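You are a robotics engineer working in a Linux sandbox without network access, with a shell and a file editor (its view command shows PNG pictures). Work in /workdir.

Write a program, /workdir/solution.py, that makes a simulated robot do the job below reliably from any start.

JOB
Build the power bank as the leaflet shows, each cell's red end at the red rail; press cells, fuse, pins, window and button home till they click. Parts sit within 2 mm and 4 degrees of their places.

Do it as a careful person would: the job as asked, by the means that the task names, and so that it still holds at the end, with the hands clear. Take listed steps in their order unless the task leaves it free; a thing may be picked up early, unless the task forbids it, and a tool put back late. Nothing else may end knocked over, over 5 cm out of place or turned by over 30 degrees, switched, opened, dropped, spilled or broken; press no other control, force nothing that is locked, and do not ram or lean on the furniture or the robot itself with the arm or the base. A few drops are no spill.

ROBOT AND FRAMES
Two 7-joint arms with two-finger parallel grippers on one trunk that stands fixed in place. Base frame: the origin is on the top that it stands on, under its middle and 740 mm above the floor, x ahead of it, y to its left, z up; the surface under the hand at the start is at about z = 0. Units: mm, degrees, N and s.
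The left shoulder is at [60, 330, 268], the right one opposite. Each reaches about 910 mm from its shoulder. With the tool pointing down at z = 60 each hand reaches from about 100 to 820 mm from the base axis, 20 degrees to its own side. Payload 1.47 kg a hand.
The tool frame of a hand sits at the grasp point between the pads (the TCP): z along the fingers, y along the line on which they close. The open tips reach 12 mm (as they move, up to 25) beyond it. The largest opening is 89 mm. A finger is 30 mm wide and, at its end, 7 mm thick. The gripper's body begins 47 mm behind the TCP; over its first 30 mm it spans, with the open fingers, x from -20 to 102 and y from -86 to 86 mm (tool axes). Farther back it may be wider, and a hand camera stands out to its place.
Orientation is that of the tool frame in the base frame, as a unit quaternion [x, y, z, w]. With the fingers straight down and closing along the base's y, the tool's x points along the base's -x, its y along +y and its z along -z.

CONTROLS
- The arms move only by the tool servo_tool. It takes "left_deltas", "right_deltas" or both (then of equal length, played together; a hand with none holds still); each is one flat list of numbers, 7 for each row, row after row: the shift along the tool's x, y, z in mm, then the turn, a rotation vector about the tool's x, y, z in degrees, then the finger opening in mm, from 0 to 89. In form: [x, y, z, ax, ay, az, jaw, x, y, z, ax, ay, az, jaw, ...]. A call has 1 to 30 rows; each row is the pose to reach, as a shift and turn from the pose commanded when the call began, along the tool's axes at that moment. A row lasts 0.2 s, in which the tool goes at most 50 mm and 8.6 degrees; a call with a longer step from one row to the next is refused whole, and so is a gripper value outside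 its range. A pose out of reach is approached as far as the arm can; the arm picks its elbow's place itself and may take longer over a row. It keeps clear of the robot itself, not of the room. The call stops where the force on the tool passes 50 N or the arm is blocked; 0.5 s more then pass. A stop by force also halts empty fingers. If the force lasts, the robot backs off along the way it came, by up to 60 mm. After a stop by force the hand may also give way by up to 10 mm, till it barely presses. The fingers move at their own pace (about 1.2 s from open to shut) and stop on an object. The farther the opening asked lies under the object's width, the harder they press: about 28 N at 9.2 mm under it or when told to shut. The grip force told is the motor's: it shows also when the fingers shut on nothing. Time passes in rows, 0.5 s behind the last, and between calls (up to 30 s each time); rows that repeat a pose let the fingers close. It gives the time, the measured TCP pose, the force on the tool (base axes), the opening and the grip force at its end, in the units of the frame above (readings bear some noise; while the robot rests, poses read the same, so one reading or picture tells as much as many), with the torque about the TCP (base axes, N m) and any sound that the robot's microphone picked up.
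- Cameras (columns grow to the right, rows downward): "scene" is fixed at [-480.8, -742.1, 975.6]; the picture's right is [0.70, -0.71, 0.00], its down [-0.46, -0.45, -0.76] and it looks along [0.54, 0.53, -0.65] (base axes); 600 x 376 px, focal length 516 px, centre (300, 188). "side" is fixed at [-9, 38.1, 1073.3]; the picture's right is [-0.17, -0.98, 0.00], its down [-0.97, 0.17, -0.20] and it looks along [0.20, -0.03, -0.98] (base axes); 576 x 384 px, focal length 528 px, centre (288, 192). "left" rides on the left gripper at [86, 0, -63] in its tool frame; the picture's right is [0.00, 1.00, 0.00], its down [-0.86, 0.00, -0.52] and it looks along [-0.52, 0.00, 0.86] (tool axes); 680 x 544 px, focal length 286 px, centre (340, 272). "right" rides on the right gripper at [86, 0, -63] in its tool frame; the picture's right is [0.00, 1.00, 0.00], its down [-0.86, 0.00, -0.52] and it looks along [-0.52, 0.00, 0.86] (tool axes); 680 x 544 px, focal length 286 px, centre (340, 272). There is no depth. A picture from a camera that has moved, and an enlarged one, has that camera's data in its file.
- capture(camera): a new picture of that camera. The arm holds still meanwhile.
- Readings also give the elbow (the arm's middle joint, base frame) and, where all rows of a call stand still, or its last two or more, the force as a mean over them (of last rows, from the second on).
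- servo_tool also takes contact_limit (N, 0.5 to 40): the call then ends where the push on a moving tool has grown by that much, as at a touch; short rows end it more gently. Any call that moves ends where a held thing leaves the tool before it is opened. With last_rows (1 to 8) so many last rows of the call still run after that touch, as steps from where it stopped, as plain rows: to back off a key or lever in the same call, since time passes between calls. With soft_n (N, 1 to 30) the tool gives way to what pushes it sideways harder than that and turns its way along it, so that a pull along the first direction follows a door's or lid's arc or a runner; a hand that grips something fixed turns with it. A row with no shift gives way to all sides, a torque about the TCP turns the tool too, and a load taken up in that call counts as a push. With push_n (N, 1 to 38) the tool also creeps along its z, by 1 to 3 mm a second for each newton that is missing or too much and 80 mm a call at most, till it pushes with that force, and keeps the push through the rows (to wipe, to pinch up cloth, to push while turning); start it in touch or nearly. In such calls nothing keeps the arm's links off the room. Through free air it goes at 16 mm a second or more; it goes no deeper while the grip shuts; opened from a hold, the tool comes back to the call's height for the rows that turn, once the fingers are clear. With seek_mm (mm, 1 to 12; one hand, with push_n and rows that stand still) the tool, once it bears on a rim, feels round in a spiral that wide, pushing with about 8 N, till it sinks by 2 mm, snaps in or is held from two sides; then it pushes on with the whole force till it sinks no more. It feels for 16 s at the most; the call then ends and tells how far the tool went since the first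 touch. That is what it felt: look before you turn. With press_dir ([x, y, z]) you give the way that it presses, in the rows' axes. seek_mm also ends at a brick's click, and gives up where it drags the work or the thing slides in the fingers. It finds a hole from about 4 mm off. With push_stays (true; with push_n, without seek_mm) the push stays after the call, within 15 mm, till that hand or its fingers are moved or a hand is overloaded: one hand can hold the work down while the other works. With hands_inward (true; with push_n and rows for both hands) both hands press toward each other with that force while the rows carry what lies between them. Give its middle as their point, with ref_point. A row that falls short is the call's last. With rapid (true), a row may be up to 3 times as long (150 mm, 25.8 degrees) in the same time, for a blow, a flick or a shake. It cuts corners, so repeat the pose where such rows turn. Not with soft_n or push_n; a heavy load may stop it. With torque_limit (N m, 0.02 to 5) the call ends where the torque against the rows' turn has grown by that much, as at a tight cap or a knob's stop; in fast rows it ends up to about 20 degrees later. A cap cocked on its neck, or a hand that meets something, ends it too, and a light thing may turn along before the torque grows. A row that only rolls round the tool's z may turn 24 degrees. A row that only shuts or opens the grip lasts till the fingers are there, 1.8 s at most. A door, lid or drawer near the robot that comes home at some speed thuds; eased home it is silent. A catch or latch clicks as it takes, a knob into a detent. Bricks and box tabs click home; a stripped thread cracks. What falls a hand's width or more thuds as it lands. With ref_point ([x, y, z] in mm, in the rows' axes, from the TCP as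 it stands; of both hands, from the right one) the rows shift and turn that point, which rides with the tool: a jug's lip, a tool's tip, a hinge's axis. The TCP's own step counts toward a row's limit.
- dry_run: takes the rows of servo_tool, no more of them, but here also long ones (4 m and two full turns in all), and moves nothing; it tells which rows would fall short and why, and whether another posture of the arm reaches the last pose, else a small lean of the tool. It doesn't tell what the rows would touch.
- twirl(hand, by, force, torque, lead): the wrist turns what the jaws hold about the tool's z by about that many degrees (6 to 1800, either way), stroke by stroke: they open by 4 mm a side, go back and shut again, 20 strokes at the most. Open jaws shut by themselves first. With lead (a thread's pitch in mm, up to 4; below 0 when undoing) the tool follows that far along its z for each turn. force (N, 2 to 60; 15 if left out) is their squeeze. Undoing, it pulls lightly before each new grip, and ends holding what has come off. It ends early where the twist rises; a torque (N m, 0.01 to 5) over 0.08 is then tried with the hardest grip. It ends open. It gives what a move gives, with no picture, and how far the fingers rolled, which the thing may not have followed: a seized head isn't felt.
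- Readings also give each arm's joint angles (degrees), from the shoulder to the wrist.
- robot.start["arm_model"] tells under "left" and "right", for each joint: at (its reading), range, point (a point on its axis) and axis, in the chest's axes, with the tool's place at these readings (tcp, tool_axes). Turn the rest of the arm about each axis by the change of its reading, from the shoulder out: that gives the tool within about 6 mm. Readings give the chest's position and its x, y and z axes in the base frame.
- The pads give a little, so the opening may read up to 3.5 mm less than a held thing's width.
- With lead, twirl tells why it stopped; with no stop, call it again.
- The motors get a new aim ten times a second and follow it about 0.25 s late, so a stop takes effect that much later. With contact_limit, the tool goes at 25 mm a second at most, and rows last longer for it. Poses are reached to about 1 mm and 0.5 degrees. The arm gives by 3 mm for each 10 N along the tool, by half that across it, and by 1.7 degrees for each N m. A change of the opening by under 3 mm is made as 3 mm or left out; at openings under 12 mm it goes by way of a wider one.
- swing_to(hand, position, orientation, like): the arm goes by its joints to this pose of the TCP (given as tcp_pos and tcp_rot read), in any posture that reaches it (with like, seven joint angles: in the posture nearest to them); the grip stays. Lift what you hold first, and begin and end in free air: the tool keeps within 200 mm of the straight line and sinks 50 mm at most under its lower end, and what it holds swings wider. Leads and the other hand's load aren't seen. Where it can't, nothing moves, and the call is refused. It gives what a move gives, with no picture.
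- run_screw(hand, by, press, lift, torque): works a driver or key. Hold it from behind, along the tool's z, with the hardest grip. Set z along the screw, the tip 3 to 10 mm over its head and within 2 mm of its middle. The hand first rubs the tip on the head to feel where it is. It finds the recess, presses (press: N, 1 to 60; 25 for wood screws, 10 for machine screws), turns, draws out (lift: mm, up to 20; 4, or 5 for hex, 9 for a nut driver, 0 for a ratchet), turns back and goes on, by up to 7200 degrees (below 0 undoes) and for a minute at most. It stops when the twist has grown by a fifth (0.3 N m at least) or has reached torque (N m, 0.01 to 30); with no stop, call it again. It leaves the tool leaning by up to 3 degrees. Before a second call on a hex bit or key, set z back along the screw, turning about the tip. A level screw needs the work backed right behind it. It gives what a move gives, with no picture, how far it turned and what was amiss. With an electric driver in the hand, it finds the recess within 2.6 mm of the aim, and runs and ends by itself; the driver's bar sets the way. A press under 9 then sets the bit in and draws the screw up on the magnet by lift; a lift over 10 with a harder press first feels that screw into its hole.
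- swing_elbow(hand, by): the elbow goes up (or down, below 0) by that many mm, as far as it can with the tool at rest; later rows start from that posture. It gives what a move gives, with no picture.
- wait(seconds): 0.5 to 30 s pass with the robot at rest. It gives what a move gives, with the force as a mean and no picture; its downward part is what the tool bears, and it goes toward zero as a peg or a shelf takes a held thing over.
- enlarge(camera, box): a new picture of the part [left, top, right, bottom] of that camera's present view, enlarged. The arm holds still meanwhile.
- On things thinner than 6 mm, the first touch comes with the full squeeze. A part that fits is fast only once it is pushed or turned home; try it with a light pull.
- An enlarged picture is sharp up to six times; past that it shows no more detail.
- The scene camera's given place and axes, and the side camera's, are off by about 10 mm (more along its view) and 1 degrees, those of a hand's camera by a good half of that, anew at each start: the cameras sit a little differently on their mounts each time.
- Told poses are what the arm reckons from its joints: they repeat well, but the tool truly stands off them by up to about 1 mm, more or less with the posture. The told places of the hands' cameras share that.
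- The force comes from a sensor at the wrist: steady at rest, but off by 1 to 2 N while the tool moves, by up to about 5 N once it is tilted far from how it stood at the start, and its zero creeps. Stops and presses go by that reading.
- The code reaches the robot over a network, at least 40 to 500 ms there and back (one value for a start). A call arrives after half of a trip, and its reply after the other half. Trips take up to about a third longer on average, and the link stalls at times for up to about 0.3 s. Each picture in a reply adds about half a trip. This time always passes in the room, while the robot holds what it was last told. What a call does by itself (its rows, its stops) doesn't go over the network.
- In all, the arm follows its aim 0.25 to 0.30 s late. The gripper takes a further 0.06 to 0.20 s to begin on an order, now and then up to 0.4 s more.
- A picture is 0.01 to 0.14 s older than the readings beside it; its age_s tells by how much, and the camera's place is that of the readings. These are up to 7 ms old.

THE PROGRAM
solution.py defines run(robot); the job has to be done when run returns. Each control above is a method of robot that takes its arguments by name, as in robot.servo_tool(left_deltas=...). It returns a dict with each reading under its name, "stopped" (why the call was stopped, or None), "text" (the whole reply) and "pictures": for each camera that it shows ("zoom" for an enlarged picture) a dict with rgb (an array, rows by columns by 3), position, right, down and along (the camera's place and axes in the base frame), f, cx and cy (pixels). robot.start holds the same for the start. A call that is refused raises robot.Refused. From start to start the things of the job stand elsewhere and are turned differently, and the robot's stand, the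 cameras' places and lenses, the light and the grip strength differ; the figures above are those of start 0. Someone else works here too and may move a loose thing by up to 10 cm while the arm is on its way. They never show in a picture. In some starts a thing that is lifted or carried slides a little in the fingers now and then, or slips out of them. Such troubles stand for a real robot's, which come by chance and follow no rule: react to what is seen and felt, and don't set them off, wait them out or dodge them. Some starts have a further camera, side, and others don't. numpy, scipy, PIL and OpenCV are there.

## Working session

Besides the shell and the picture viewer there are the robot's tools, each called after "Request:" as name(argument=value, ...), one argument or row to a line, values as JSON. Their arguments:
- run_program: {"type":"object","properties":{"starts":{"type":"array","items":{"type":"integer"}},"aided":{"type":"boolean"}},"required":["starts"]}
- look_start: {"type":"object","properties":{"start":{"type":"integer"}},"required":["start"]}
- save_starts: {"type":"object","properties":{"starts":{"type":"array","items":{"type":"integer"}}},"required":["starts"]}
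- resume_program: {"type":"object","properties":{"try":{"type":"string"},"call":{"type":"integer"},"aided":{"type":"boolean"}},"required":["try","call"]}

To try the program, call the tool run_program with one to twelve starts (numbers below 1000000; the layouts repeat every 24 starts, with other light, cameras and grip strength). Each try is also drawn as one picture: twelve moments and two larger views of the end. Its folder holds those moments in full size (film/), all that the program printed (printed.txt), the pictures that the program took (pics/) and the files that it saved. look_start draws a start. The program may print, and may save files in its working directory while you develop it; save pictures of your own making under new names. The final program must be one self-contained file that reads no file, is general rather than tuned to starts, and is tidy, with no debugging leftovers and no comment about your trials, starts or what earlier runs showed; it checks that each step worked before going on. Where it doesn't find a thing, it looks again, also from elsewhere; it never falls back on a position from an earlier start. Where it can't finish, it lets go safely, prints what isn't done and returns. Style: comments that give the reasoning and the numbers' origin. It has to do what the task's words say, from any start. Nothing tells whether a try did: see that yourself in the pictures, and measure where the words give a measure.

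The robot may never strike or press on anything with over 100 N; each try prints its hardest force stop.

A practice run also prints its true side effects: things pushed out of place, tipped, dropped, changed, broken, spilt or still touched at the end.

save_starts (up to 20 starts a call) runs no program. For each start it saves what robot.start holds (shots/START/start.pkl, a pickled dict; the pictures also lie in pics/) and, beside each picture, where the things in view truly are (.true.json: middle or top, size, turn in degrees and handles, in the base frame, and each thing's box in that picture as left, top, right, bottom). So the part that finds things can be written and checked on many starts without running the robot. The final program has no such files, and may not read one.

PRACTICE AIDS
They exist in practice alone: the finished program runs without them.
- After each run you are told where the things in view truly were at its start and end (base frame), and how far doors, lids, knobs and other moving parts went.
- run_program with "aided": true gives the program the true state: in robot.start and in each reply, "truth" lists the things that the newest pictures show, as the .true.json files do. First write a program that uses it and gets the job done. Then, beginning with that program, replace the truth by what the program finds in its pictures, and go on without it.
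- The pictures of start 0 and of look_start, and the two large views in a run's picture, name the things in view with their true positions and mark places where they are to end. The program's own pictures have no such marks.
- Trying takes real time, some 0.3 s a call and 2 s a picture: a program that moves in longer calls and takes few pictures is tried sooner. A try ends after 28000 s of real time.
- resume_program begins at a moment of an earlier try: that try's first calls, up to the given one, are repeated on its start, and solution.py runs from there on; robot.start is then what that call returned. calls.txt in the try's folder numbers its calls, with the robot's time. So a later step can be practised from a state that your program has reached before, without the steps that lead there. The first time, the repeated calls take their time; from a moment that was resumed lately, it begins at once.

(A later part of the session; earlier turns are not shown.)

```bash
cd /workdir; cat dev/job.py
```

```text
#IMPORTS
from grip import *
#END

ORDER = ['board', 'torch', 'fuse'] + 6 * ['cell'] + 2 * ['pad'] + ['lid'] + 4 * ['pin'] + ['window', 'button']      # the leaflet's
HAND_OVER, PUT_DOWN = 15.0, 50.0                                    # what these detours cost, beside the grasps' costs
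PEEK = 14.0                                                         # so much wider the fingers stand till the camera has seen the part
NUDGES = [(0, 0), (0, 0), (0.7, 0), (-0.7, 0), (0, 0.7), (0, -0.7), (1.2, 0), (-1.2, 0)]     # mm beside a home, for one try after another
# The sides that a part may turn up when it is put down, if not just its top; from the slanted ones it keels over.
RESTS = {'pin': [(1, 0, 0), (-1, 0, 0), (1.2, 0, 1), (-1.2, 0, 1)], 'button': [(1, 0, 0), (-1, 0, 0), (1.2, 0, 1), (-1.2, 0, 1)],
         'cell': [(1, 0, 0), (-1, 0, 0)], 'fuse': [(0, 1, 0), (0, -1, 0), (0, 1.2, 1), (0, -1.2, 1)]}

# A grasp on a lying part, the tool's pose for it, and its pose at the part's home if it goes straight there.
Plan = namedtuple('Plan', 'cost hand width local tool end rough', defaults=(False,))


def holds(hand, width):
    """Whether the fingers stand as they do on a grip of that width; the pads may give a little."""
    return width - 2.5 < hand.gap < width + 1.2


def capsized(part, up):
    """By how many degrees a part that has to stand upright before it is taken is off that, with this side of it up."""
    return 0.0 if part.name in RESTS else np.degrees(np.arccos(np.clip(up[2], -1, 1)))


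def cramped(T):
    """By how many mm the homes of a case at T are nearer to the mast's bar or an arm's foot than an upright hand allows."""
    spots = apply(inv(T), [(55, 0, 0), (60, 330, 0), (60, -330, 0)])[:, :2]
    return ((112, 125, 125) - np.linalg.norm(np.maximum(np.abs(spots) - CORNERS[-1], 0), axis=1)).max()


class Job(Bench):
    """Builds the power bank."""

    def __init__(self, robot):
        super().__init__(robot)
        self.seats = {}                                             # the parts that are in, and their poses in the case
        self.tried_case = np.eye(4)                                 # where the case was at the last attempt to move it
        self.width = 0.0                                            # of the grip on the part that is held
        self.homeward = {}                                          # for each hand, its ways to set in the part that is next
        self.drop = 0.0                                             # how far over its home this part may be let go
        self.lay = UP                                               # the side that it had up when it was taken
        self.put_downs = 0                                          # how often it has been put down

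    # ---- planning

    def obstacles(self, part):
        """All that the fingers must keep clear of."""
        return self.known(part) + ARM_FEET + WALL + [(LEAFLET, self.leaflet)]

    def walls(self, part):
        """What stands in the way of a part that lies down: the obstacles without the trays' floors."""
        return [(solids[solids in (PARTS_TRAY, LID_TRAY):], T) for solids, T in self.obstacles(part)]

    def efforts(self, hand, runs, **how):
        """How hard it is for the hand to go through each of these runs of poses; inf where it can't."""
        best = np.full(len(runs), np.inf)
        for first in range(0, len(runs), 40):
            cost, run, _ = hand.postures(runs[first:first + 40], tries=12, **{'other': np.array(PARKED[hand.other.name]), **how})
            np.minimum.at(best, first + run, 0.1 * cost)
        return best

    def in_reach(self, hand, ways):
        """The ways that this hand can go, with its effort added to their costs."""
        found = []
        for width in {w.grasps.width for w in ways}:
            these = sorted((w for w in ways if w.grasps.width == width), key=lambda w: w.costs.min())[:120]
            tools, picking = [w.tools[w.costs.argmin()] for w in these], these[0].home is None
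            runs = [run_to(T) if picking else [shift(z=50) @ T, T] for T in tools]
            efforts = self.efforts(hand, runs, jaw=opening(width))
            found += [w._replace(costs=w.costs + effort) for w, effort in zip(these, efforts) if np.isfinite(effort)]
        return found

    def homes(self, part):
        """The homes that are still free for such a part."""
        taken = [seat for other, seat in self.seats.items() if other.name == part.name]
        return [home for home in FITTINGS[part.name].homes if all(distance(home, seat) > 1 for seat in taken)]

    def endings(self, part, choice, hands):
        """For each of these hands, the ways to set the part into the case by these grasps. Any corner will do for a
        pin; cells and pads go in one beside the other."""
        homes = self.homes(part)[:4 if part.name == 'pin' else 1]
        ways = placings(part, choice, self.case.T, homes, self.drop, self.known(part) + ARM_FEET)
        return {hand: self.in_reach(hand, ways) for hand in hands}

    def takings(self, part, giver, grasps):
        """The grasps by which the other hand can take the part over from these and set it in, with each pair's cost."""
        return [(end.grasps, HAND_OVER + end.costs + end.grasps.costs + sharing(grasps, end.grasps))
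                for end in self.homeward[giver.other] if gives(part, grasps) and upright(end.grasps)]

    def plans(self, part, choice, detour):
        """The plans for taking up the part where it lies by these grasps, the best first. detour: the cost of putting it
        down again; for that, a capsized part is best taken from as near its top as can be."""
        useful = [grasps for grasps in choice if np.isfinite(detour) or gives(part, grasps)
                  or any(end.grasps is grasps for ends in self.homeward.values() for end in ends)]
        picks, plans = pickings(part, useful, self.obstacles(part)), []
        for hand in self.rig.arms:
            for pick in self.in_reach(hand, picks):
                grasps = pick.grasps
                onward = [(detour + 0.5 * capsized(part, -grasps.local[0, 2, :3]), None)]
                onward += [(end.costs, end) for end in self.homeward[hand] if end.grasps is grasps]
                onward += [(costs.min(axis=1), None) for _, costs in self.takings(part, hand, grasps)]
                costs, end = min(((pick.costs + costs, end) for costs, end in onward), key=lambda option: option[0].min())
                k = costs.argmin()
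                if np.isfinite(costs[k]):
                    luck = self.random.uniform(0, 8 * part.misses)  # after a miss another grasp should get its turn
                    plans.append(Plan(costs[k] + luck, hand, grasps.width, grasps.local[k], pick.tools[k], end and end.tools[k], grasps.rough))
        return sorted(plans, key=lambda plan: plan.cost)

    def outlook(self, part, T, detour=np.inf):
        """What it would cost to bring the part home if it lay at T."""
        before = part.hand, part.local
        part.put(T)
        plans = self.plans(part, all_grasps(part), detour)
        part.hand, part.local = before
        return plans[0].cost if plans else 3 * PUT_DOWN + 0.5 * capsized(part, T[2, :3])

    def set_out(self, part, plans):
        """Bring a hand over the part by the best plan that there is a way for. A posture from which the part can be
        carried home in a straight line comes first: that is low and gentle, and a swing is neither."""
        options = []
        for plan in plans[:10]:
            run = run_to(plan.tool)
            options.append((plan.cost + 4, plan, run))
            if plan.end is not None:
                run = run + [between(run[0], shift(z=50) @ plan.end, share) for share in np.linspace(0, 1, 8)]
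                if np.isfinite(self.efforts(plan.hand, [run], jaw=opening(plan.width))[0]):
                    options.append((plan.cost, plan, run))
        options.sort(key=lambda option: option[0])
        print('plan', [(round(float(c), 1), p.hand.name, round(float(p.width), 1), len(r)) for c, p, r in options[:5]], 'picks', len(plans), {h.name: len(e) for h, e in self.homeward.items()})  #DEV
        for _, plan, run in options[:8]:
            with contextlib.suppress(NoWay):
                plan.hand.other.park()
                plan.hand.rise()
                plan.hand.set_jaw(opening(plan.width))
                plan.hand.travel(run)
                return plan
        raise NoWay(f'no hand can get at the {part.name}')

    # ---- taking and letting go

    def note(self, what, hand):  #DEV
        brief(self.rig.reply, hand.name, f'{what} #{self.rig.calls}')  #DEV

    def close_on(self, part, hand, width, local, rough=False):
        """Shut the hand on the part, which it then holds about as planned: the pads centre it and square it up."""
        truly = inv(hand.T) @ part.T
        hand.set_jaw(max(width - 3, 0) if part.name == 'pad' else 0)
        self.note('closed', hand)  #DEV
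        if not (3.5 < hand.gap < width + 1.2 if rough else holds(hand, width)):
            hand.set_jaw(opening(width))
            raise Failed(f'the {hand.name} hand missed the {part.name}')
        off = apply(truly, part.middle * (0, 0, 1)) - apply(local, part.middle * (0, 0, 1))
        part.hand, part.local, self.width = hand, shift(off[0], 0, off[2]) @ local, width
        hand.load = spheres_round(part)

    def let_go(self, part):
        hand = part.hand
        part.put(part.T)
        hand.load = []
        hand.set_jaw(opening(self.width))
        self.note('let go', hand)  #DEV
        hand.rise()

    def approach(self, hand, T, short=1.5, step=8.0):
        """Go to T, ready to stop at a touch; whether it got to within so many mm."""
        hand.line(T, step=step, contact_limit=5)
        self.note(f'approach {(inv(T) @ hand.T)[:3, 3]}', hand)  #DEV
        return distance(hand.T, T) < short

    def hover(self, part, hand):
        """Place the part once more from the posture in which the hand will meet it: the arm's errors differ with that."""
        pic, known = hand.picture(around(apply(part.T, part.points), 8)), self.known(part)
        prior = stiffness((0.8, 0.8, 0.4), np.array((0.5, 0.5, 1.5)) / (1 + part.radius / 50))
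        merit, T = part.judge(part.T, [pic], prior, known, (2.5, 1.5, 0.8, 0.5))
        print('hover', part.name, round(merit, 2), offset_of(T, part.T) * (1, 1, 1, 57, 57, 57), 'lean', np.degrees(np.arccos(min(1, -hand.T[2, 2]))).round(), pic.name[:4])  #DEV
        if merit < SURE:
            raise Failed(f'the {part.name} is not under the hand')
        part.put(T)

    def take(self, part, plans):
        """Close a hand on a lying part by one of these plans; whether it has a true grasp rather than a rough one."""
        TAG[0] = 'pick_' + part.name  #DEV
        _, hand, width, local, tool, end, rough = self.set_out(part, plans)
        print('grasp', hand.name, width, local[:3, 3], local[:3, 2], 'ROUGH' * rough, 'foot', foot_room(tool[None], opening(width)))  #DEV
        part.put(tool @ local)                                      # a round part is turned about its axis to suit the grasp
        hand.open_wide([opening(width) + PEEK])
        self.hover(part, hand)
        # A grasp that isn't the last may be as deep as the fingers get, which counts for much on a thin part.
        (high, tool), deeper = run_to(part.T @ inv(local)), 1.2 if end is None else 0
        hand.line(high @ shift(z=3), jaw=opening(width))
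        if not (self.approach(hand, tool @ shift(z=-9)) and self.approach(hand, tool @ shift(z=deeper), 1.5 + deeper, step=3)):
            hand.line(high)
            raise Failed(f'the fingers met something at the {part.name}')
        self.close_on(part, hand, width, local, rough)
        return not rough

    def pick(self, part, plans):
        """Take a part up. It is put down again at once if its pose in the fingers is unsure, and so is a lid that lay on
        the case: what is under it has to be looked at."""
        ready = not (part is self.lid and self.covered())
        ready &= self.take(part, plans)
        self.lay, hand = part.T[2, :3], part.hand
        hand.lift(15, step=6)
        hand.rise()
        part.misses = 0
        if not ready:
            self.put_down(part)

    def strokes(self, part, rests, tools, costs, steps):
        """From these poses of the shut hand on or behind a part: for every third of the steps, the cheapest way to take it
        that far, as (which step, cost, hand, tool poses)."""
        things, costs, tightest = self.obstacles(part), costs + 10 * (1 + tools[:, 2, 2]), np.zeros(len(costs))
        for k, step in enumerate(steps):
            move, ok = step + 3 * unit(steps[-1]) * (k and not rests), np.isfinite(costs + tightest)
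            if not ok.any():
                return
            tightest[ok] = np.maximum(tightest[ok], crowding(shift(*move - rests * EZ) @ tools[ok], 0, things))
            sums = costs + tightest / 2
            best = [i for i in np.argsort(sums)[:25] if np.isfinite(sums[i])]
            if best and k in range(3, len(steps), 3):
                runs = [[*run_to(tools[i]), shift(*move) @ tools[i]] for i in best]
                for hand in self.rig.arms:
                    totals = sums[best] + self.efforts(hand, runs, jaw=0)
                    if np.isfinite(totals.min()):
                        yield k, totals.min(), hand, runs[totals.argmin()]

    def draggings(self, part):
        """The ways to move a part along the table with the shut fingers, from behind or resting on it, as
        (cost, hand, whether they rest on it, tool poses), best first. It should end in the open, far from the arms' feet."""
        walls, skin, on_top, options = self.walls(part), apply(part.T, part.skin), pressings(part), []
        for angle in range(0, 360, 30):
            steps = np.arange(0, 61, 4)[:, None] * turn(EZ, angle)[:, 0]
            room = gaps(skin + steps[:, None] + 0.7 * EZ, walls, 25)
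            steps = steps[np.logical_and.accumulate((room > np.minimum(room[:, :1], 0.5) - 0.8).all(axis=0))]
            if len(steps) <= 3:
                continue
            found = [(rests, *stroke) for rests, starts in ((True, on_top), (False, pushings(part, angle, self.obstacles(part), self.random)))
                     for stroke in self.strokes(part, rests, *starts, steps)]
            for k in {stroke[1] for stroke in found}:
                T = shift(*steps[k]) @ part.T
                after = self.outlook(part, T, PUT_DOWN) - room[:, k].min() + 2 * max(125 - np.linalg.norm(FEET - T[:3, 3], axis=1).min(), 0)
                after += 0.1 * k + self.random.uniform(0, 5 * part.misses)
                options += [(cost + after, hand, rests, run) for rests, end, cost, hand, run in found if end == k]
        return sorted(options, key=lambda option: option[0])

    def drag(self, part, options):
        """Move a part that no grasp gets at into the open."""
        TAG[0] = 'drag_' + part.name  #DEV
< truncated lines 251-448 >
...EZ, a) for a in (0, -2, 2)]
            starts = case.T, match(case.solids, poses, [pic], lattice(9, 1.5), 1.5, known)[0][1]
            merit, T = max((case.judge(T, [pic], stiffness((3, 3, 0.8), (0.15, 0.15, 2)), known) for T in starts), key=lambda f: f[0])
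        print('case', 'near' * near, round(merit, 2), (offset_of(T, case.T) * (1, 1, 1, 57, 57, 57))[[0, 1, 2, 5]], pic.name[:4])  #DEV
        if merit < (0.3 if near else SURE):
            raise Failed('the case is not where it was')
        case.put(T)

    def bear_down(self, hand, goal, force):
        """Lower the hand to the goal, or till a part clicks or pushes back with that force, and ease off there.
        The arm gives sideways under a load, so each step takes back how far it has slid and yields to the drag."""
        clicks, idle = self.rig.clicks, hand.read('force')
        self.approach(hand, goal, step=2.5)
        for _ in range(24 if force else 0):
            push, missing = hand.read('force') - idle, (goal - hand.T)[:3, 3]
            print('   push', -missing, push)  #DEV
            if self.rig.clicks > clicks or push[2] > force or missing[2] > -0.7:
                break
            dx, dy, _ = 0.7 * missing + 0.1 * push
            hand.servo([shift(dx, dy, -1.5) @ hand.aim], bearing=True)
        deepest = hand.T
        for _ in range(5):
            push = hand.read('force') - idle
            if push[2] < 3:
                break
            hand.servo([shift(*push * (0.15, 0.15, 0.4)) @ hand.aim], bearing=True)        # the arm's own give
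            print('   ease', (hand.T - deepest)[:3, 3], (hand.aim - hand.T)[:3, 3], hand.read('force') - idle)  #DEV
        hand.aim = hand.T
        return deepest

    def install(self, part, seat, drop):
        """Carry the part over its home, look at both in one picture, and set it in."""
        hand, fitting = part.hand, FITTINGS[part.name]
        TAG[0] = 'set_' + part.name  #DEV

        def tool(height):
            return self.case.T @ shift(z=height) @ seat @ inv(part.local)

        hand.other.park()
        high = self.above(hand, tool(0))
        aside = self.case.T[:3, 1] * 95 * np.sign(self.case.T[:3, 1] @ (1, hand.chain.side, 0)) * (part.name == 'lid')    # it would hide the case
        hand.travel_any([[shift(*side * aside) @ high, high, tool(drop)] for side in ((1, -1, 0.5, -0.5) if aside.any() else (0,))])
        pic = hand.picture(around(np.vstack([apply(t.T, t.points) for t in (self.case, part)]), 8))
        self.check_hold(part, pic)
        self.sight_case(pic)
        hand.line(self.above(hand, tool(0)))
        clicks = self.rig.clicks
        for nudge in NUDGES:
            if not self.approach(hand, tool(fitting.entry + 6)):
                raise Failed(f'the {part.name} met something over the case')
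            pic = hand.picture(around(apply(part.T, part.points), 22))
            self.check_hold(part, pic)
            if part.name != 'lid':
                self.sight_case(pic, near=True)
            aside = shift(*self.case.T[:3, :2] @ nudge)
            hand.line(aside @ tool(fitting.entry + 2.5))
            deepest = self.bear_down(hand, aside @ tool(drop if drop else -1), fitting.force)
            over = (inv(self.case.T) @ deepest @ part.local - seat)[:3, 3]
            print('set', part.name, 'nudge', nudge, 'drop', round(drop, 1), 'over', over)  #DEV
            if self.rig.clicks > clicks or over[2] < max(drop + 1.2, fitting.sunk):
                break
            hand.line(shift(z=fitting.entry + 5 - over[2]) @ hand.aim)
        else:
            raise Failed(f'the {part.name} does not go in')
        self.let_go(part)
        part.clicked = self.rig.clicks > clicks
        self.finish(part, seat, hand)

    def press(self, part, seat, hand):
        """Press the part with the shut finger tips, which stand side by side along the case. Returns the hand that did.
        A part that bears their full force at the height of its home has clicked before, as in a fall."""
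        x, y, z = seat[:3, 3]
        outward = 2 * np.sign(x) * (part.name == 'pin')             # the lid's side is higher than the pin
        top = (x + outward, y, z + FITTINGS[part.name].top + tip_reach(0))
        runs = [run_to(self.case.T @ pose(down(yaw), top)) for yaw in (90, -90)]
        efforts = np.array([self.efforts(h, runs, jaw=0) for h in (hand, hand.other)]) + [[0], [20]]
        hand, (high, tool) = (hand, hand.other)[efforts.argmin() // 2], runs[efforts.argmin() % 2]
        hand.other.park()
        hand.set_jaw(0)
        hand.travel([high, tool])
        hand.line(shift(z=FITTINGS[part.name].entry + 5) @ tool)
        clicks = self.rig.clicks
        deepest = self.bear_down(hand, shift(z=-2.5) @ tool, 32)
        part.clicked = self.rig.clicks > clicks or abs(deepest[2, 3] - tool[2, 3]) < 1
        hand.line(shift(z=8) @ hand.aim, step=8)
        hand.rise()
        return hand

    def at_home(self, part, seat, pics, height=0.0):
        """How well the pictures show the part at its seat, or up to that high over it."""
        known = self.known(part)
        starts = [self.case.T @ shift(z=z) @ seat for z in np.arange(0, height + 1, 2)]
        merit, T = max((part.judge(T, pics, stiffness(0.5, 1.5), known, (1.5, 1, 0.6, 0.5)) for T in starts), key=lambda f: f[0])
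        print('home', part.name, round(merit, 2), offset_of(inv(self.case.T) @ T, seat) * (1, 1, 1, 57, 57, 57), pics[-1].name[:4])  #DEV
        return merit

    def review(self, part, seat, hand, height=0.0):
        """Look whether a part that was let go is at its seat: from where the hand is and, if in doubt, from two sides."""
        TAG[0] = 'ver_' + part.name  #DEV
        part.put(self.case.T @ seat)
        hand.open_wide()
        pic = hand.picture(around(apply(self.case.T, self.case.points), 8))
        if part.name != 'lid':                                      # it hides the case
            self.sight_case(pic)
        if self.at_home(part, seat, [pic], height) < GOOD and self.at_home(part, seat, self.close_ups(part.place, part.radius + 20), height) < GOOD - 0.1:
            raise Failed(f'the {part.name} is not at its place')

    def finish(self, part, seat, hand):
        """See that the part sits right, and press it till it clicks if it is of that kind."""
        fitting = FITTINGS[part.name]
        for _ in range(3):
            if part.clicked or not fitting.top:
                break
            self.review(part, seat, hand, fitting.sunk)
            hand = self.press(part, seat, hand)
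        if fitting.top and not part.clicked:
            raise Failed(f'the {part.name} does not click')
        self.review(part, seat, hand)
        self.seat(part, seat)

    def seat_under(self, part):
        """The free home that a part has fallen into, so that at most it needs pressing; or None."""
        fitting, points = FITTINGS[part.name], apply(inv(self.case.T) @ part.T, part.points)
        aside, above = (2.8, fitting.entry - 0.7) if fitting.top else (1.7, 1.7)
        for seat in [home @ spin(EZ, angle) for home in self.homes(part) for angle in range(0, 360, part.period or 4)]:
            off = points - apply(seat, part.points)
            if np.linalg.norm(off[:, :2], axis=1).max() < aside and off[:, 2].max() < above and part is not self.lid:
                return seat
        return None

    def seat(self, part, seat):
        """Count the part as a piece of the case or, with no seat, as a loose thing again."""
        if seat is None:
            part.put(self.case.T @ self.seats.pop(part))
            self.things.append(part)
        else:
            self.seats[part] = seat
            self.things.remove(part)
        self.case.solids = CASE + [s.placed(T, 1.0 if p.name == 'lid' else 0.3) for p, T in self.seats.items() for s in p.solids]

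    def audit(self):
        """Before the lid hides them: see that the parts that only lie in the case are still at their places."""
        TAG[0] = 'audit'  #DEV
        pics = self.close_ups(self.case.place, 90)
        self.sight_case(pics[-1])
        for part, seat in list(self.seats.items()):
            if not FITTINGS[part.name].top:
                self.seat(part, None)
                if self.at_home(part, seat, pics) < GOOD and self.at_home(part, seat, self.close_ups(part.place, part.radius + 20)) < GOOD - 0.1:
                    raise Failed(f'the {part.name} has left its place')
                self.seat(part, seat)

    # ---- the whole job

    def proceed(self, part):
        """With the part in a hand: set it in, or else hand it over, or else put it down to take it anew."""
        hand, held = part.hand, Grasps(self.width, part.local[None], np.zeros(1))
        ends = sorted(self.endings(part, [held], [hand])[hand], key=lambda end: end.costs[0])[:3]
        takings = sorted(self.takings(part, hand, held), key=lambda taking: taking[1].min())[:2]
        options = [(end.costs[0], self.install, (end.home, end.drops[0])) for end in ends]
        options += [(costs.min(), self.hand_over, (grasps.width, grasps.local[costs.argmin()])) for grasps, costs in takings]
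        options.append((PUT_DOWN * (1 + self.put_downs), self.put_down, ()))
        for cost, step, arguments in sorted(options, key=lambda option: option[0]):
            if np.isfinite(cost) and part.hand is hand:
                print('proceed', step.__name__, round(cost, 1))  #DEV
                with contextlib.suppress(NoWay):
                    return step(part, *arguments)
        raise Failed(f'there is no way on with the {part.name}')

    def missing(self):
        """The names of the parts that aren't in yet, in their order."""
        names = list(ORDER)
        for part in self.seats:
            names.remove(part.name)
        return names

    def fetch(self, part):
        """Take the part up, by a rough grasp if no true one gets at it, or else drag it into the open."""
        for self.drop in np.add(FITTINGS[part.name].drop, (0, 7)):  # one that jumped out may have its neighbours in the way
            self.homeward = self.endings(part, all_grasps(part), self.rig.arms)
            if any(self.homeward.values()):
                break
        else:
            raise NoWay(f'no hand can bring the {part.name} home')
        detour = PUT_DOWN * (1 + self.put_downs)
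        plans = self.plans(part, all_grasps(part), detour)
        if not plans or plans[0].cost > 2 * PUT_DOWN or part.misses > 1:
            plans = sorted(plans + self.plans(part, rough_grasps(part, self.random), detour), key=lambda plan: plan.cost)
        part.misses += 1
        if (not plans or part.misses % 5 == 0) and (options := self.draggings(part)):      # four misses: grasps won't do
            self.drag(part, options)
        else:
            self.pick(part, plans)
            part.tries = -1                                         # once it is in the open, it keeps its turn

    def advance(self):
        """Do the next thing that brings a part nearer to its home."""
        if self.case.local is None:
            raise Failed('the case is not to be seen')
        for part in self.things:
            if part.hand:
                return self.proceed(part)
        name = self.missing()[0]
        if cramped(self.case.T) > 0 and distance(self.case.T, self.tried_case) > 20:
            self.tried_case = self.case.T
            self.move_case()
        seen = [thing for thing in self.things if thing.name == name and thing.local is not None]
        if not seen:
            raise Failed(f'no {name} is to be seen')
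        if name == 'lid' and not self.covered():
            self.audit()
        part = min(seen, key=lambda thing: (not self.over_case(thing.place), thing.tries))     # what fell on the case is in the way
        part.tries += 1
        self.inspect(part)
        seat = self.seat_under(part)
        if seat is not None and (part.clicked or part.misses % 3 < 2):
            print('IN SEAT', part.name)  #DEV
            part.misses += 1
            hand = min(self.rig.arms, key=lambda hand: hand.parked)
            return self.finish(part, seat, hand if part.clicked or not FITTINGS[part.name].top else self.press(part, seat, hand))
        self.fetch(part)

    def recover(self, slipped, failures):
        """Empty the hands, lift them clear and find out anew where things are. What fell is first sought where it fell."""
        for part in self.things:
            if part.hand and part.hand.load:
                self.put_down(part)
            elif part.hand:
                hand = part.hand
                part.lose()
                hand.set_jaw(opening(self.width))
        for hand in self.rig.arms:
            hand.rise()
        name = self.missing()[0]
        lost = [part for part in self.things if part.name == name and part.local is None and part.last is not None]
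        if slipped and self.case.local is not None and all([self.hunt(part, part.last) for part in lost]):
            return
        self.survey(min(20 * failures, 50), name)
        for part in lost:
            places = [part.last + self.random.normal(0, min(12 * failures, 50), 3)]
            places += [apply(self.case.T, (x, 0, 0)) for x in (-55, 55) if failures and self.case.local is not None]
            for place in places:
                if part.local is None:
                    self.hunt(part, place)

    def fit_next(self):
        """Bring one more part to its home, whatever it takes. Slips come by chance, and don't count as failures."""
        self.put_downs, failures, trouble, count = 0, 0, None, len(self.seats)
        for _ in range(70):
            try:
                if trouble:
                    self.recover(isinstance(trouble, Slipped), max(failures - 1, 0))
                trouble = None
                self.advance()
            except Failed as failure:
                print('SLIPPED' if isinstance(failure, Slipped) else 'FAILED', failure, self.rig.calls)  #DEV
                trouble, failures = failure, failures + (not isinstance(failure, Slipped))
                if failures > 10:
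                    raise
            if len(self.seats) > count:
                return
        raise Failed('no headway')

    def build(self):
        self.calibrate()
        self.survey()
        while self.missing():
            self.fit_next()

    def leave(self):
        """Lay down what is still held, and take both hands away from the work."""
        for part in 3 * self.things:
            if part.hand and part.hand.load:
                with contextlib.suppress(Failed):
                    self.put_down(part)
        for hand in self.rig.arms:
            with contextlib.suppress(Failed):
                hand.park()


def run(robot):
    job = Job(robot)
    try:
        job.build()
    except Failed as failure:
        print(f"Not finished, as {failure}. Not fitted: {', '.join(job.missing())}.")
    finally:
        job.leave()
```

```bash
cd /workdir; sed -n 248,452p dev/job.py
```

```text
    def drag(self, part, options):
        """Move a part that no grasp gets at into the open."""
        TAG[0] = 'drag_' + part.name  #DEV
        for _, hand, rests, run in options[:8]:
            with contextlib.suppress(NoWay):
                hand.other.park()
                hand.rise()
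                hand.set_jaw(0)
                hand.travel(run)
                break
        else:
            raise NoWay(f'no hand can get at the {part.name}')
        (_, tool, end), before = run, part.place
        print('drag', part.name, hand.name, 'top' if rests else 'push', round(options[0][0]), before, (end - tool)[:3, 3], tool[:3, 2], tool[:3, 0], 'foot', foot_room(np.array([tool, end]), 0))  #DEV
        hand.open_wide([35, 20])
        self.hover(part, hand)
        hand.set_jaw(0)
        tool, move = shift(*part.place - before) @ tool, (end - tool)[:3, 3]
        hand.line(run_to(tool)[0] @ shift(z=3))
        if rests:
            self.approach(hand, shift(z=4) @ tool)
            reached = self.bear_down(hand, shift(z=-3) @ tool, 0)[2, 3] < tool[2, 3] + 3
        else:
            reached = self.approach(hand, tool @ shift(z=-9)) and self.approach(hand, tool, 2.5, step=3)
        if not reached:
            raise Failed(f'the fingers met something at the {part.name}')
        hand.line(shift(*move - 1.2 * rests * EZ) @ hand.aim, step=4, contact_limit=12)    # 1.2 mm of give press with 4 N
        self.note('dragged', hand)  #DEV
        part.put(shift(*(hand.T - tool)[:2, 3]) @ part.T)
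        if not rests:
            hand.line(shift(*-4 * unit(move)) @ hand.aim)
        hand.lift(10, step=5)

    def check_hold(self, part, pic):
        """Set right where the part is in the fingers. It may have slid along the pads or turned between them."""
        hand, tool = part.hand, part.hand.T
        if not holds(hand, self.width):
            raise Slipped(f'the {part.name} has turned in the fingers')

        def judged(T, mm, degrees):
            return part.judge(T, [pic], stiffness((mm, 0.1, mm), (0.4, degrees, 0.4), tool), (), (1.5, 1, 0.6, 0.5))

        told_truth(self, part, TAG[0])  #DEV
        merit, T = judged(part.T, 1.5 if part.name in ('pin', 'button') else 0.4, 1)       # a round head tells its distance well
        pivot = tool @ shift(z=tip_reach(self.width) - 5)
        poses = [pivot @ spin(EY, a) @ inv(pivot) @ part.T for a in np.linspace(-1, 1, 13) * min(30, 900 / part.radius)]
        slides = lattice(10, 1) @ tool[:3, [0, 2, 1]].T
        other, slid = max((judged(T, 1.5, 4) for _, T in match(part.solids, poses, [pic], slides, 0.8)[:4]), key=lambda f: f[0])
        print('hold', part.name, round(merit, 2), (offset_of(inv(tool) @ T, part.local) * (1, 1, 1, 57, 57, 57))[::2 if 0 else 1][[0, 2, 4]], 'or', round(other, 2), (offset_of(inv(tool) @ slid, part.local) * (1, 1, 1, 57, 57, 57))[[0, 2, 4]], 'gap', hand.gap, pic.name[:4])  #DEV
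        if other > merit + 0.3:
            part.put(slid, hand)
            hand.load = spheres_round(part)
            raise Slipped(f'the {part.name} has slid in the fingers')
        part.put(T, hand)

    # ---- from hand to hand

    def meetings(self, part, taker):
        """Poses of the part in the air at which its holder and the other hand could both have it."""
        side, ahead = part.hand.chain.side, part.local[2, :3]                              # ahead: the giver's z on the part
        half = np.degrees(np.arccos(np.clip(-ahead[2], -1, 1))) / 2
        across, middle = unit(ahead + EZ), unit(ahead - EZ) if half < 80 else EX
        pair = np.column_stack([np.cross(across, middle), across, middle])
        pitches = (0, -20, 20) if half < 80 else range(0, 360, 45)
        return [pose(turn(EZ, yaw) @ turn(EY, pitch) @ np.diag([side, -side, -1]) @ pair.T, (x, y, z))
                for x, y, z in ((300, 0, 110), (330, 0, 190)) for yaw in (0, -25, 25) for pitch in pitches]

    def hand_over(self, part, width, local):
        giver, taker = part.hand, part.hand.other
        TAG[0] = 'give_' + part.name  #DEV
        taker.park()
        taker.set_jaw(opening(width) + PEEK)
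        poses = self.meetings(part, taker)
        efforts = self.efforts(giver, [[T @ inv(part.local)] for T in poses], floor=CLUTTER_TOP)
        efforts += self.efforts(taker, [[T @ inv(local) @ shift(z=-back) for back in (60, 0)] for T in poses], floor=CLUTTER_TOP, other=False)
        if np.isinf(efforts.min()):
            raise NoWay('the hands cannot meet')
        giver.travel([poses[efforts.argmin()] @ inv(part.local)])
        self.check_hold(part, giver.picture(around(apply(part.T, part.points), 12)))
        taker.travel([part.T @ inv(local) @ shift(z=-back) for back in (60, 25, 0)], near=True)
        # The giver's fingers are large and well known: they show the taker's camera how the two arms' reckonings differ.
        # That holds across its view; along it, their size in the picture tells less than the arms do.
        tips = [s.placed(inv(part.local)) for s in fingers(round(giver.gap, 1))]
        T, pics = part.T, []
        for back in (60, 22):
            taker.line(T @ inv(local) @ shift(z=-back))
            pics.append(taker.picture(around(apply(T, part.points), 22)))
            pics[-1].screens.pop()
            if len(pics) == 1:
                T = match(part.solids + tips, [T], pics, lattice(8, 1.6) @ pics[0].T[:3, :3].T, 1.5)[0][1]
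            view = frame(pics[-1].T[:3, 0], part.place - pics[-1].eye)
            T, share = fit(part.solids + tips, T, pics, stiffness((1.5, 1.5, 0.03), 0.5, view), middle=part.T)
            print('meet', round(share, 2), offset_of(T, part.T) * (1, 1, 1, 57, 57, 57))  #DEV
        seen, share = fit(part.solids, T, pics, stiffness((0.5, 0.5, 0.8), 1, view), (1.2, 0.8, 0.5), [(tips, T)])
        print('meet part', round(share, 2), offset_of(seen, T) * (1, 1, 1, 57, 57, 57))  #DEV
        if share < 0.25:
            taker.line(taker.aim @ shift(z=-50))
            raise Failed(f'the {part.name} is not seen in the other hand')
        taker.set_jaw(opening(width))
        before = part.local, self.width
        try:
            if not self.approach(taker, seen @ inv(local), 2, step=5):
                raise Failed('the hands met too early')
            part.put(seen)
            self.close_on(part, taker, width, local)
        except Failed:
            part.hand, (part.local, self.width) = giver, before
            taker.line(taker.aim @ shift(z=-60))
            raise
        giver.load = []
        giver.set_jaw(before[1] + 16)
        giver.line(giver.aim @ shift(z=-70))
        self.note('given', taker)  #DEV

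    def clearings(self, part):
        """The three spots, on the table or in a tray, that have the most room round them and are handy for both arms."""
        spots = lattice(400, 10) + (290, 0, 0)
        spots = spots[np.abs(spots[:, 0] - 290) < 95]
        spots[:, 2] = [self.level_at(spot) for spot in spots]
        merit = gaps(spots[:, None] + EZ, self.walls(part), part.radius + 35).min(axis=0) - 0.06 * np.linalg.norm(spots - (300, 0, 0), axis=1)
        found = []
        for _ in range(3):
            found.append(spots[merit.argmax()])
            merit[np.linalg.norm(spots - found[-1], axis=1) < 70] = -np.inf
        return found

    def put_down(self, part):
        """Lay a held part down so that it can be taken anew by a better grasp."""
        hand, things, walls = part.hand, self.obstacles(part), self.walls(part)
        TAG[0] = 'put_' + part.name  #DEV
        held, ways = Grasps(self.width, part.local[None], np.zeros(1)), []
        spots, ups = self.clearings(part), RESTS.get(part.name, [UP] if self.lay[2] > -0.5 else FLANKS)
        for spot in spots:
            for up, yaw in [(up, yaw) for up in (*ups, self.lay) for yaw in range(0, 360, 30)]:
                T = pose(turn(EZ, yaw) @ resting(up)) @ shift(*-part.middle)
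                T = shift(*spot - EZ * apply(T, part.points)[:, 2].min()) @ T
                room = gaps(apply(T, part.skin)[None] + EZ, walls, 10).min()
                if room > 2 and (found := settings(held, np.eye(4), T, 12, things, 55)):
                    ways.append(found._replace(costs=found.costs + 10 - room + (angle_between(T, part.levelled(T, 0)) + capsized(part, up)) / 3))
        options = []
        for found in sorted(self.in_reach(hand, ways), key=lambda w: w.costs[0] + self.random.uniform(0, 6))[:30]:
            if len(options) < 8 or min(options)[0] > found.costs[0] + PUT_DOWN:
                rest = part.levelled(found.home, apply(found.home, part.points)[:, 2].min())
                options.append((found.costs[0] + self.outlook(part, rest), len(options), shift(z=found.drops[0] - 0.5) @ found.tools[0]))
        tools = [tool for *_, tool in sorted(options)[:4]]
        print('put down', part.name, len(ways), [(round(float(c)), t[:3, 3].round().tolist()) for c, _, t in sorted(options)[:3]])  #DEV
        plumb = [pose(down(yaw)) for yaw in range(0, 360, 90)]      # failing those, it falls the last few mm as it is held
        tools += [shift(*spot + EZ * (2 - hand.lowest(T))) @ T for spot in spots[:2] for T in plumb]
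        hand.other.park()
        tool = tools[hand.travel_any([[self.above(hand, tool), tool] for tool in tools])]
        self.approach(hand, tool)
        self.put_downs += 1
        self.let_go(part)

    # ---- into the case

    def above(self, hand, tool):
        """The pose straight over this one in which the hand and its load clear everything on the table."""
        return shift(z=CLUTTER_TOP + 12 - hand.lowest(tool)) @ tool

    def move_case(self):
        """Slide the case the least way to where a hand can come straight down on all its homes."""
        case, things = self.case, self.obstacles(self.case)
        self.inspect(case)
        rim = np.vstack([np.linspace(*ends, 50) for ends in box((-104, 104), (-41, 41), (3, 9)).ends])
        goals = [shift(*step) @ case.T @ spin(EZ, angle) for step in lattice(100, 10) for angle in (0, -12, 12, -24, 24)]
        costs = [max(cramped(T) + 20, 0) + 0.1 * distance(T, case.T) + 0.3 * angle_between(T, case.T) for T in goals]
        options = []
        for k in np.argsort(costs)[:250]:
            room = gaps(np.array([apply(between(case.T, goals[k], share), rim) for share in np.linspace(0, 1, 7)]), things, 20).min(axis=0)
            if room.min() > min(room[0], 2) - 0.5 and cramped(goals[k]) < cramped(case.T) - 5:
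                options.append((costs[k] + 20 - room[-1], k))
        picks = pickings(case, all_grasps(case), things)
        for _, k in sorted(options)[:6]:
            plans = []
            for hand in self.rig.arms:
                for pick in self.in_reach(hand, picks):
                    ends = goals[k] @ np.linalg.inv(pick.grasps.local)
                    sums = pick.costs + crowding(ends, pick.grasps.width, things)
                    i = sums.argmin()
                    cost = sums[i] + self.efforts(hand, [[pick.tools[i], ends[i]]], jaw=89)[0]
                    plans += [Plan(cost, hand, pick.grasps.width, pick.grasps.local[i], pick.tools[i], ends[i])] * bool(np.isfinite(cost))
            if plans:
                print('move case', round(cramped(case.T)), round(cramped(goals[k])), (goals[k] - case.T)[:3, 3], round(angle_between(goals[k], case.T)))  #DEV
                self.take(case, sorted(plans, key=lambda plan: plan.cost))
                hand, end = case.hand, goals[k] @ inv(case.local)
                try:
                    hand.servo([shift(z=1.5) @ T for T in hand.steps(hand.aim, end, 5)], contact_limit=15)
                    self.approach(hand, shift(z=-1.5) @ hand.aim)
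                finally:
                    self.let_go(case)
                return self.inspect(case)

    def sight_case(self, pic, near=False):
        """Set the case's pose right by this picture. It is light, and every push shifts it by some mm. A near picture
        shows too little of it to tell more than a fine shift."""
        case, known = self.case, self.known(self.case)
        if near:
            merit, T = case.judge(case.T, [pic], stiffness((0.6, 0.6, 0.3), 0.05), known)
        else:
            poses = [case.T @ spin(EZ, a) for a in (0, -2, 2)]
            starts = case.T, match(case.solids, poses, [pic], lattice(9, 1.5), 1.5, known)[0][1]
            merit, T = max((case.judge(T, [pic], stiffness((3, 3, 0.8), (0.15, 0.15, 2)), known) for T in starts), key=lambda f: f[0])
        print('case', 'near' * near, round(merit, 2), (offset_of(T, case.T) * (1, 1, 1, 57, 57, 57))[[0, 1, 2, 5]], pic.name[:4])  #DEV
        if merit < (0.3 if near else SURE):
```

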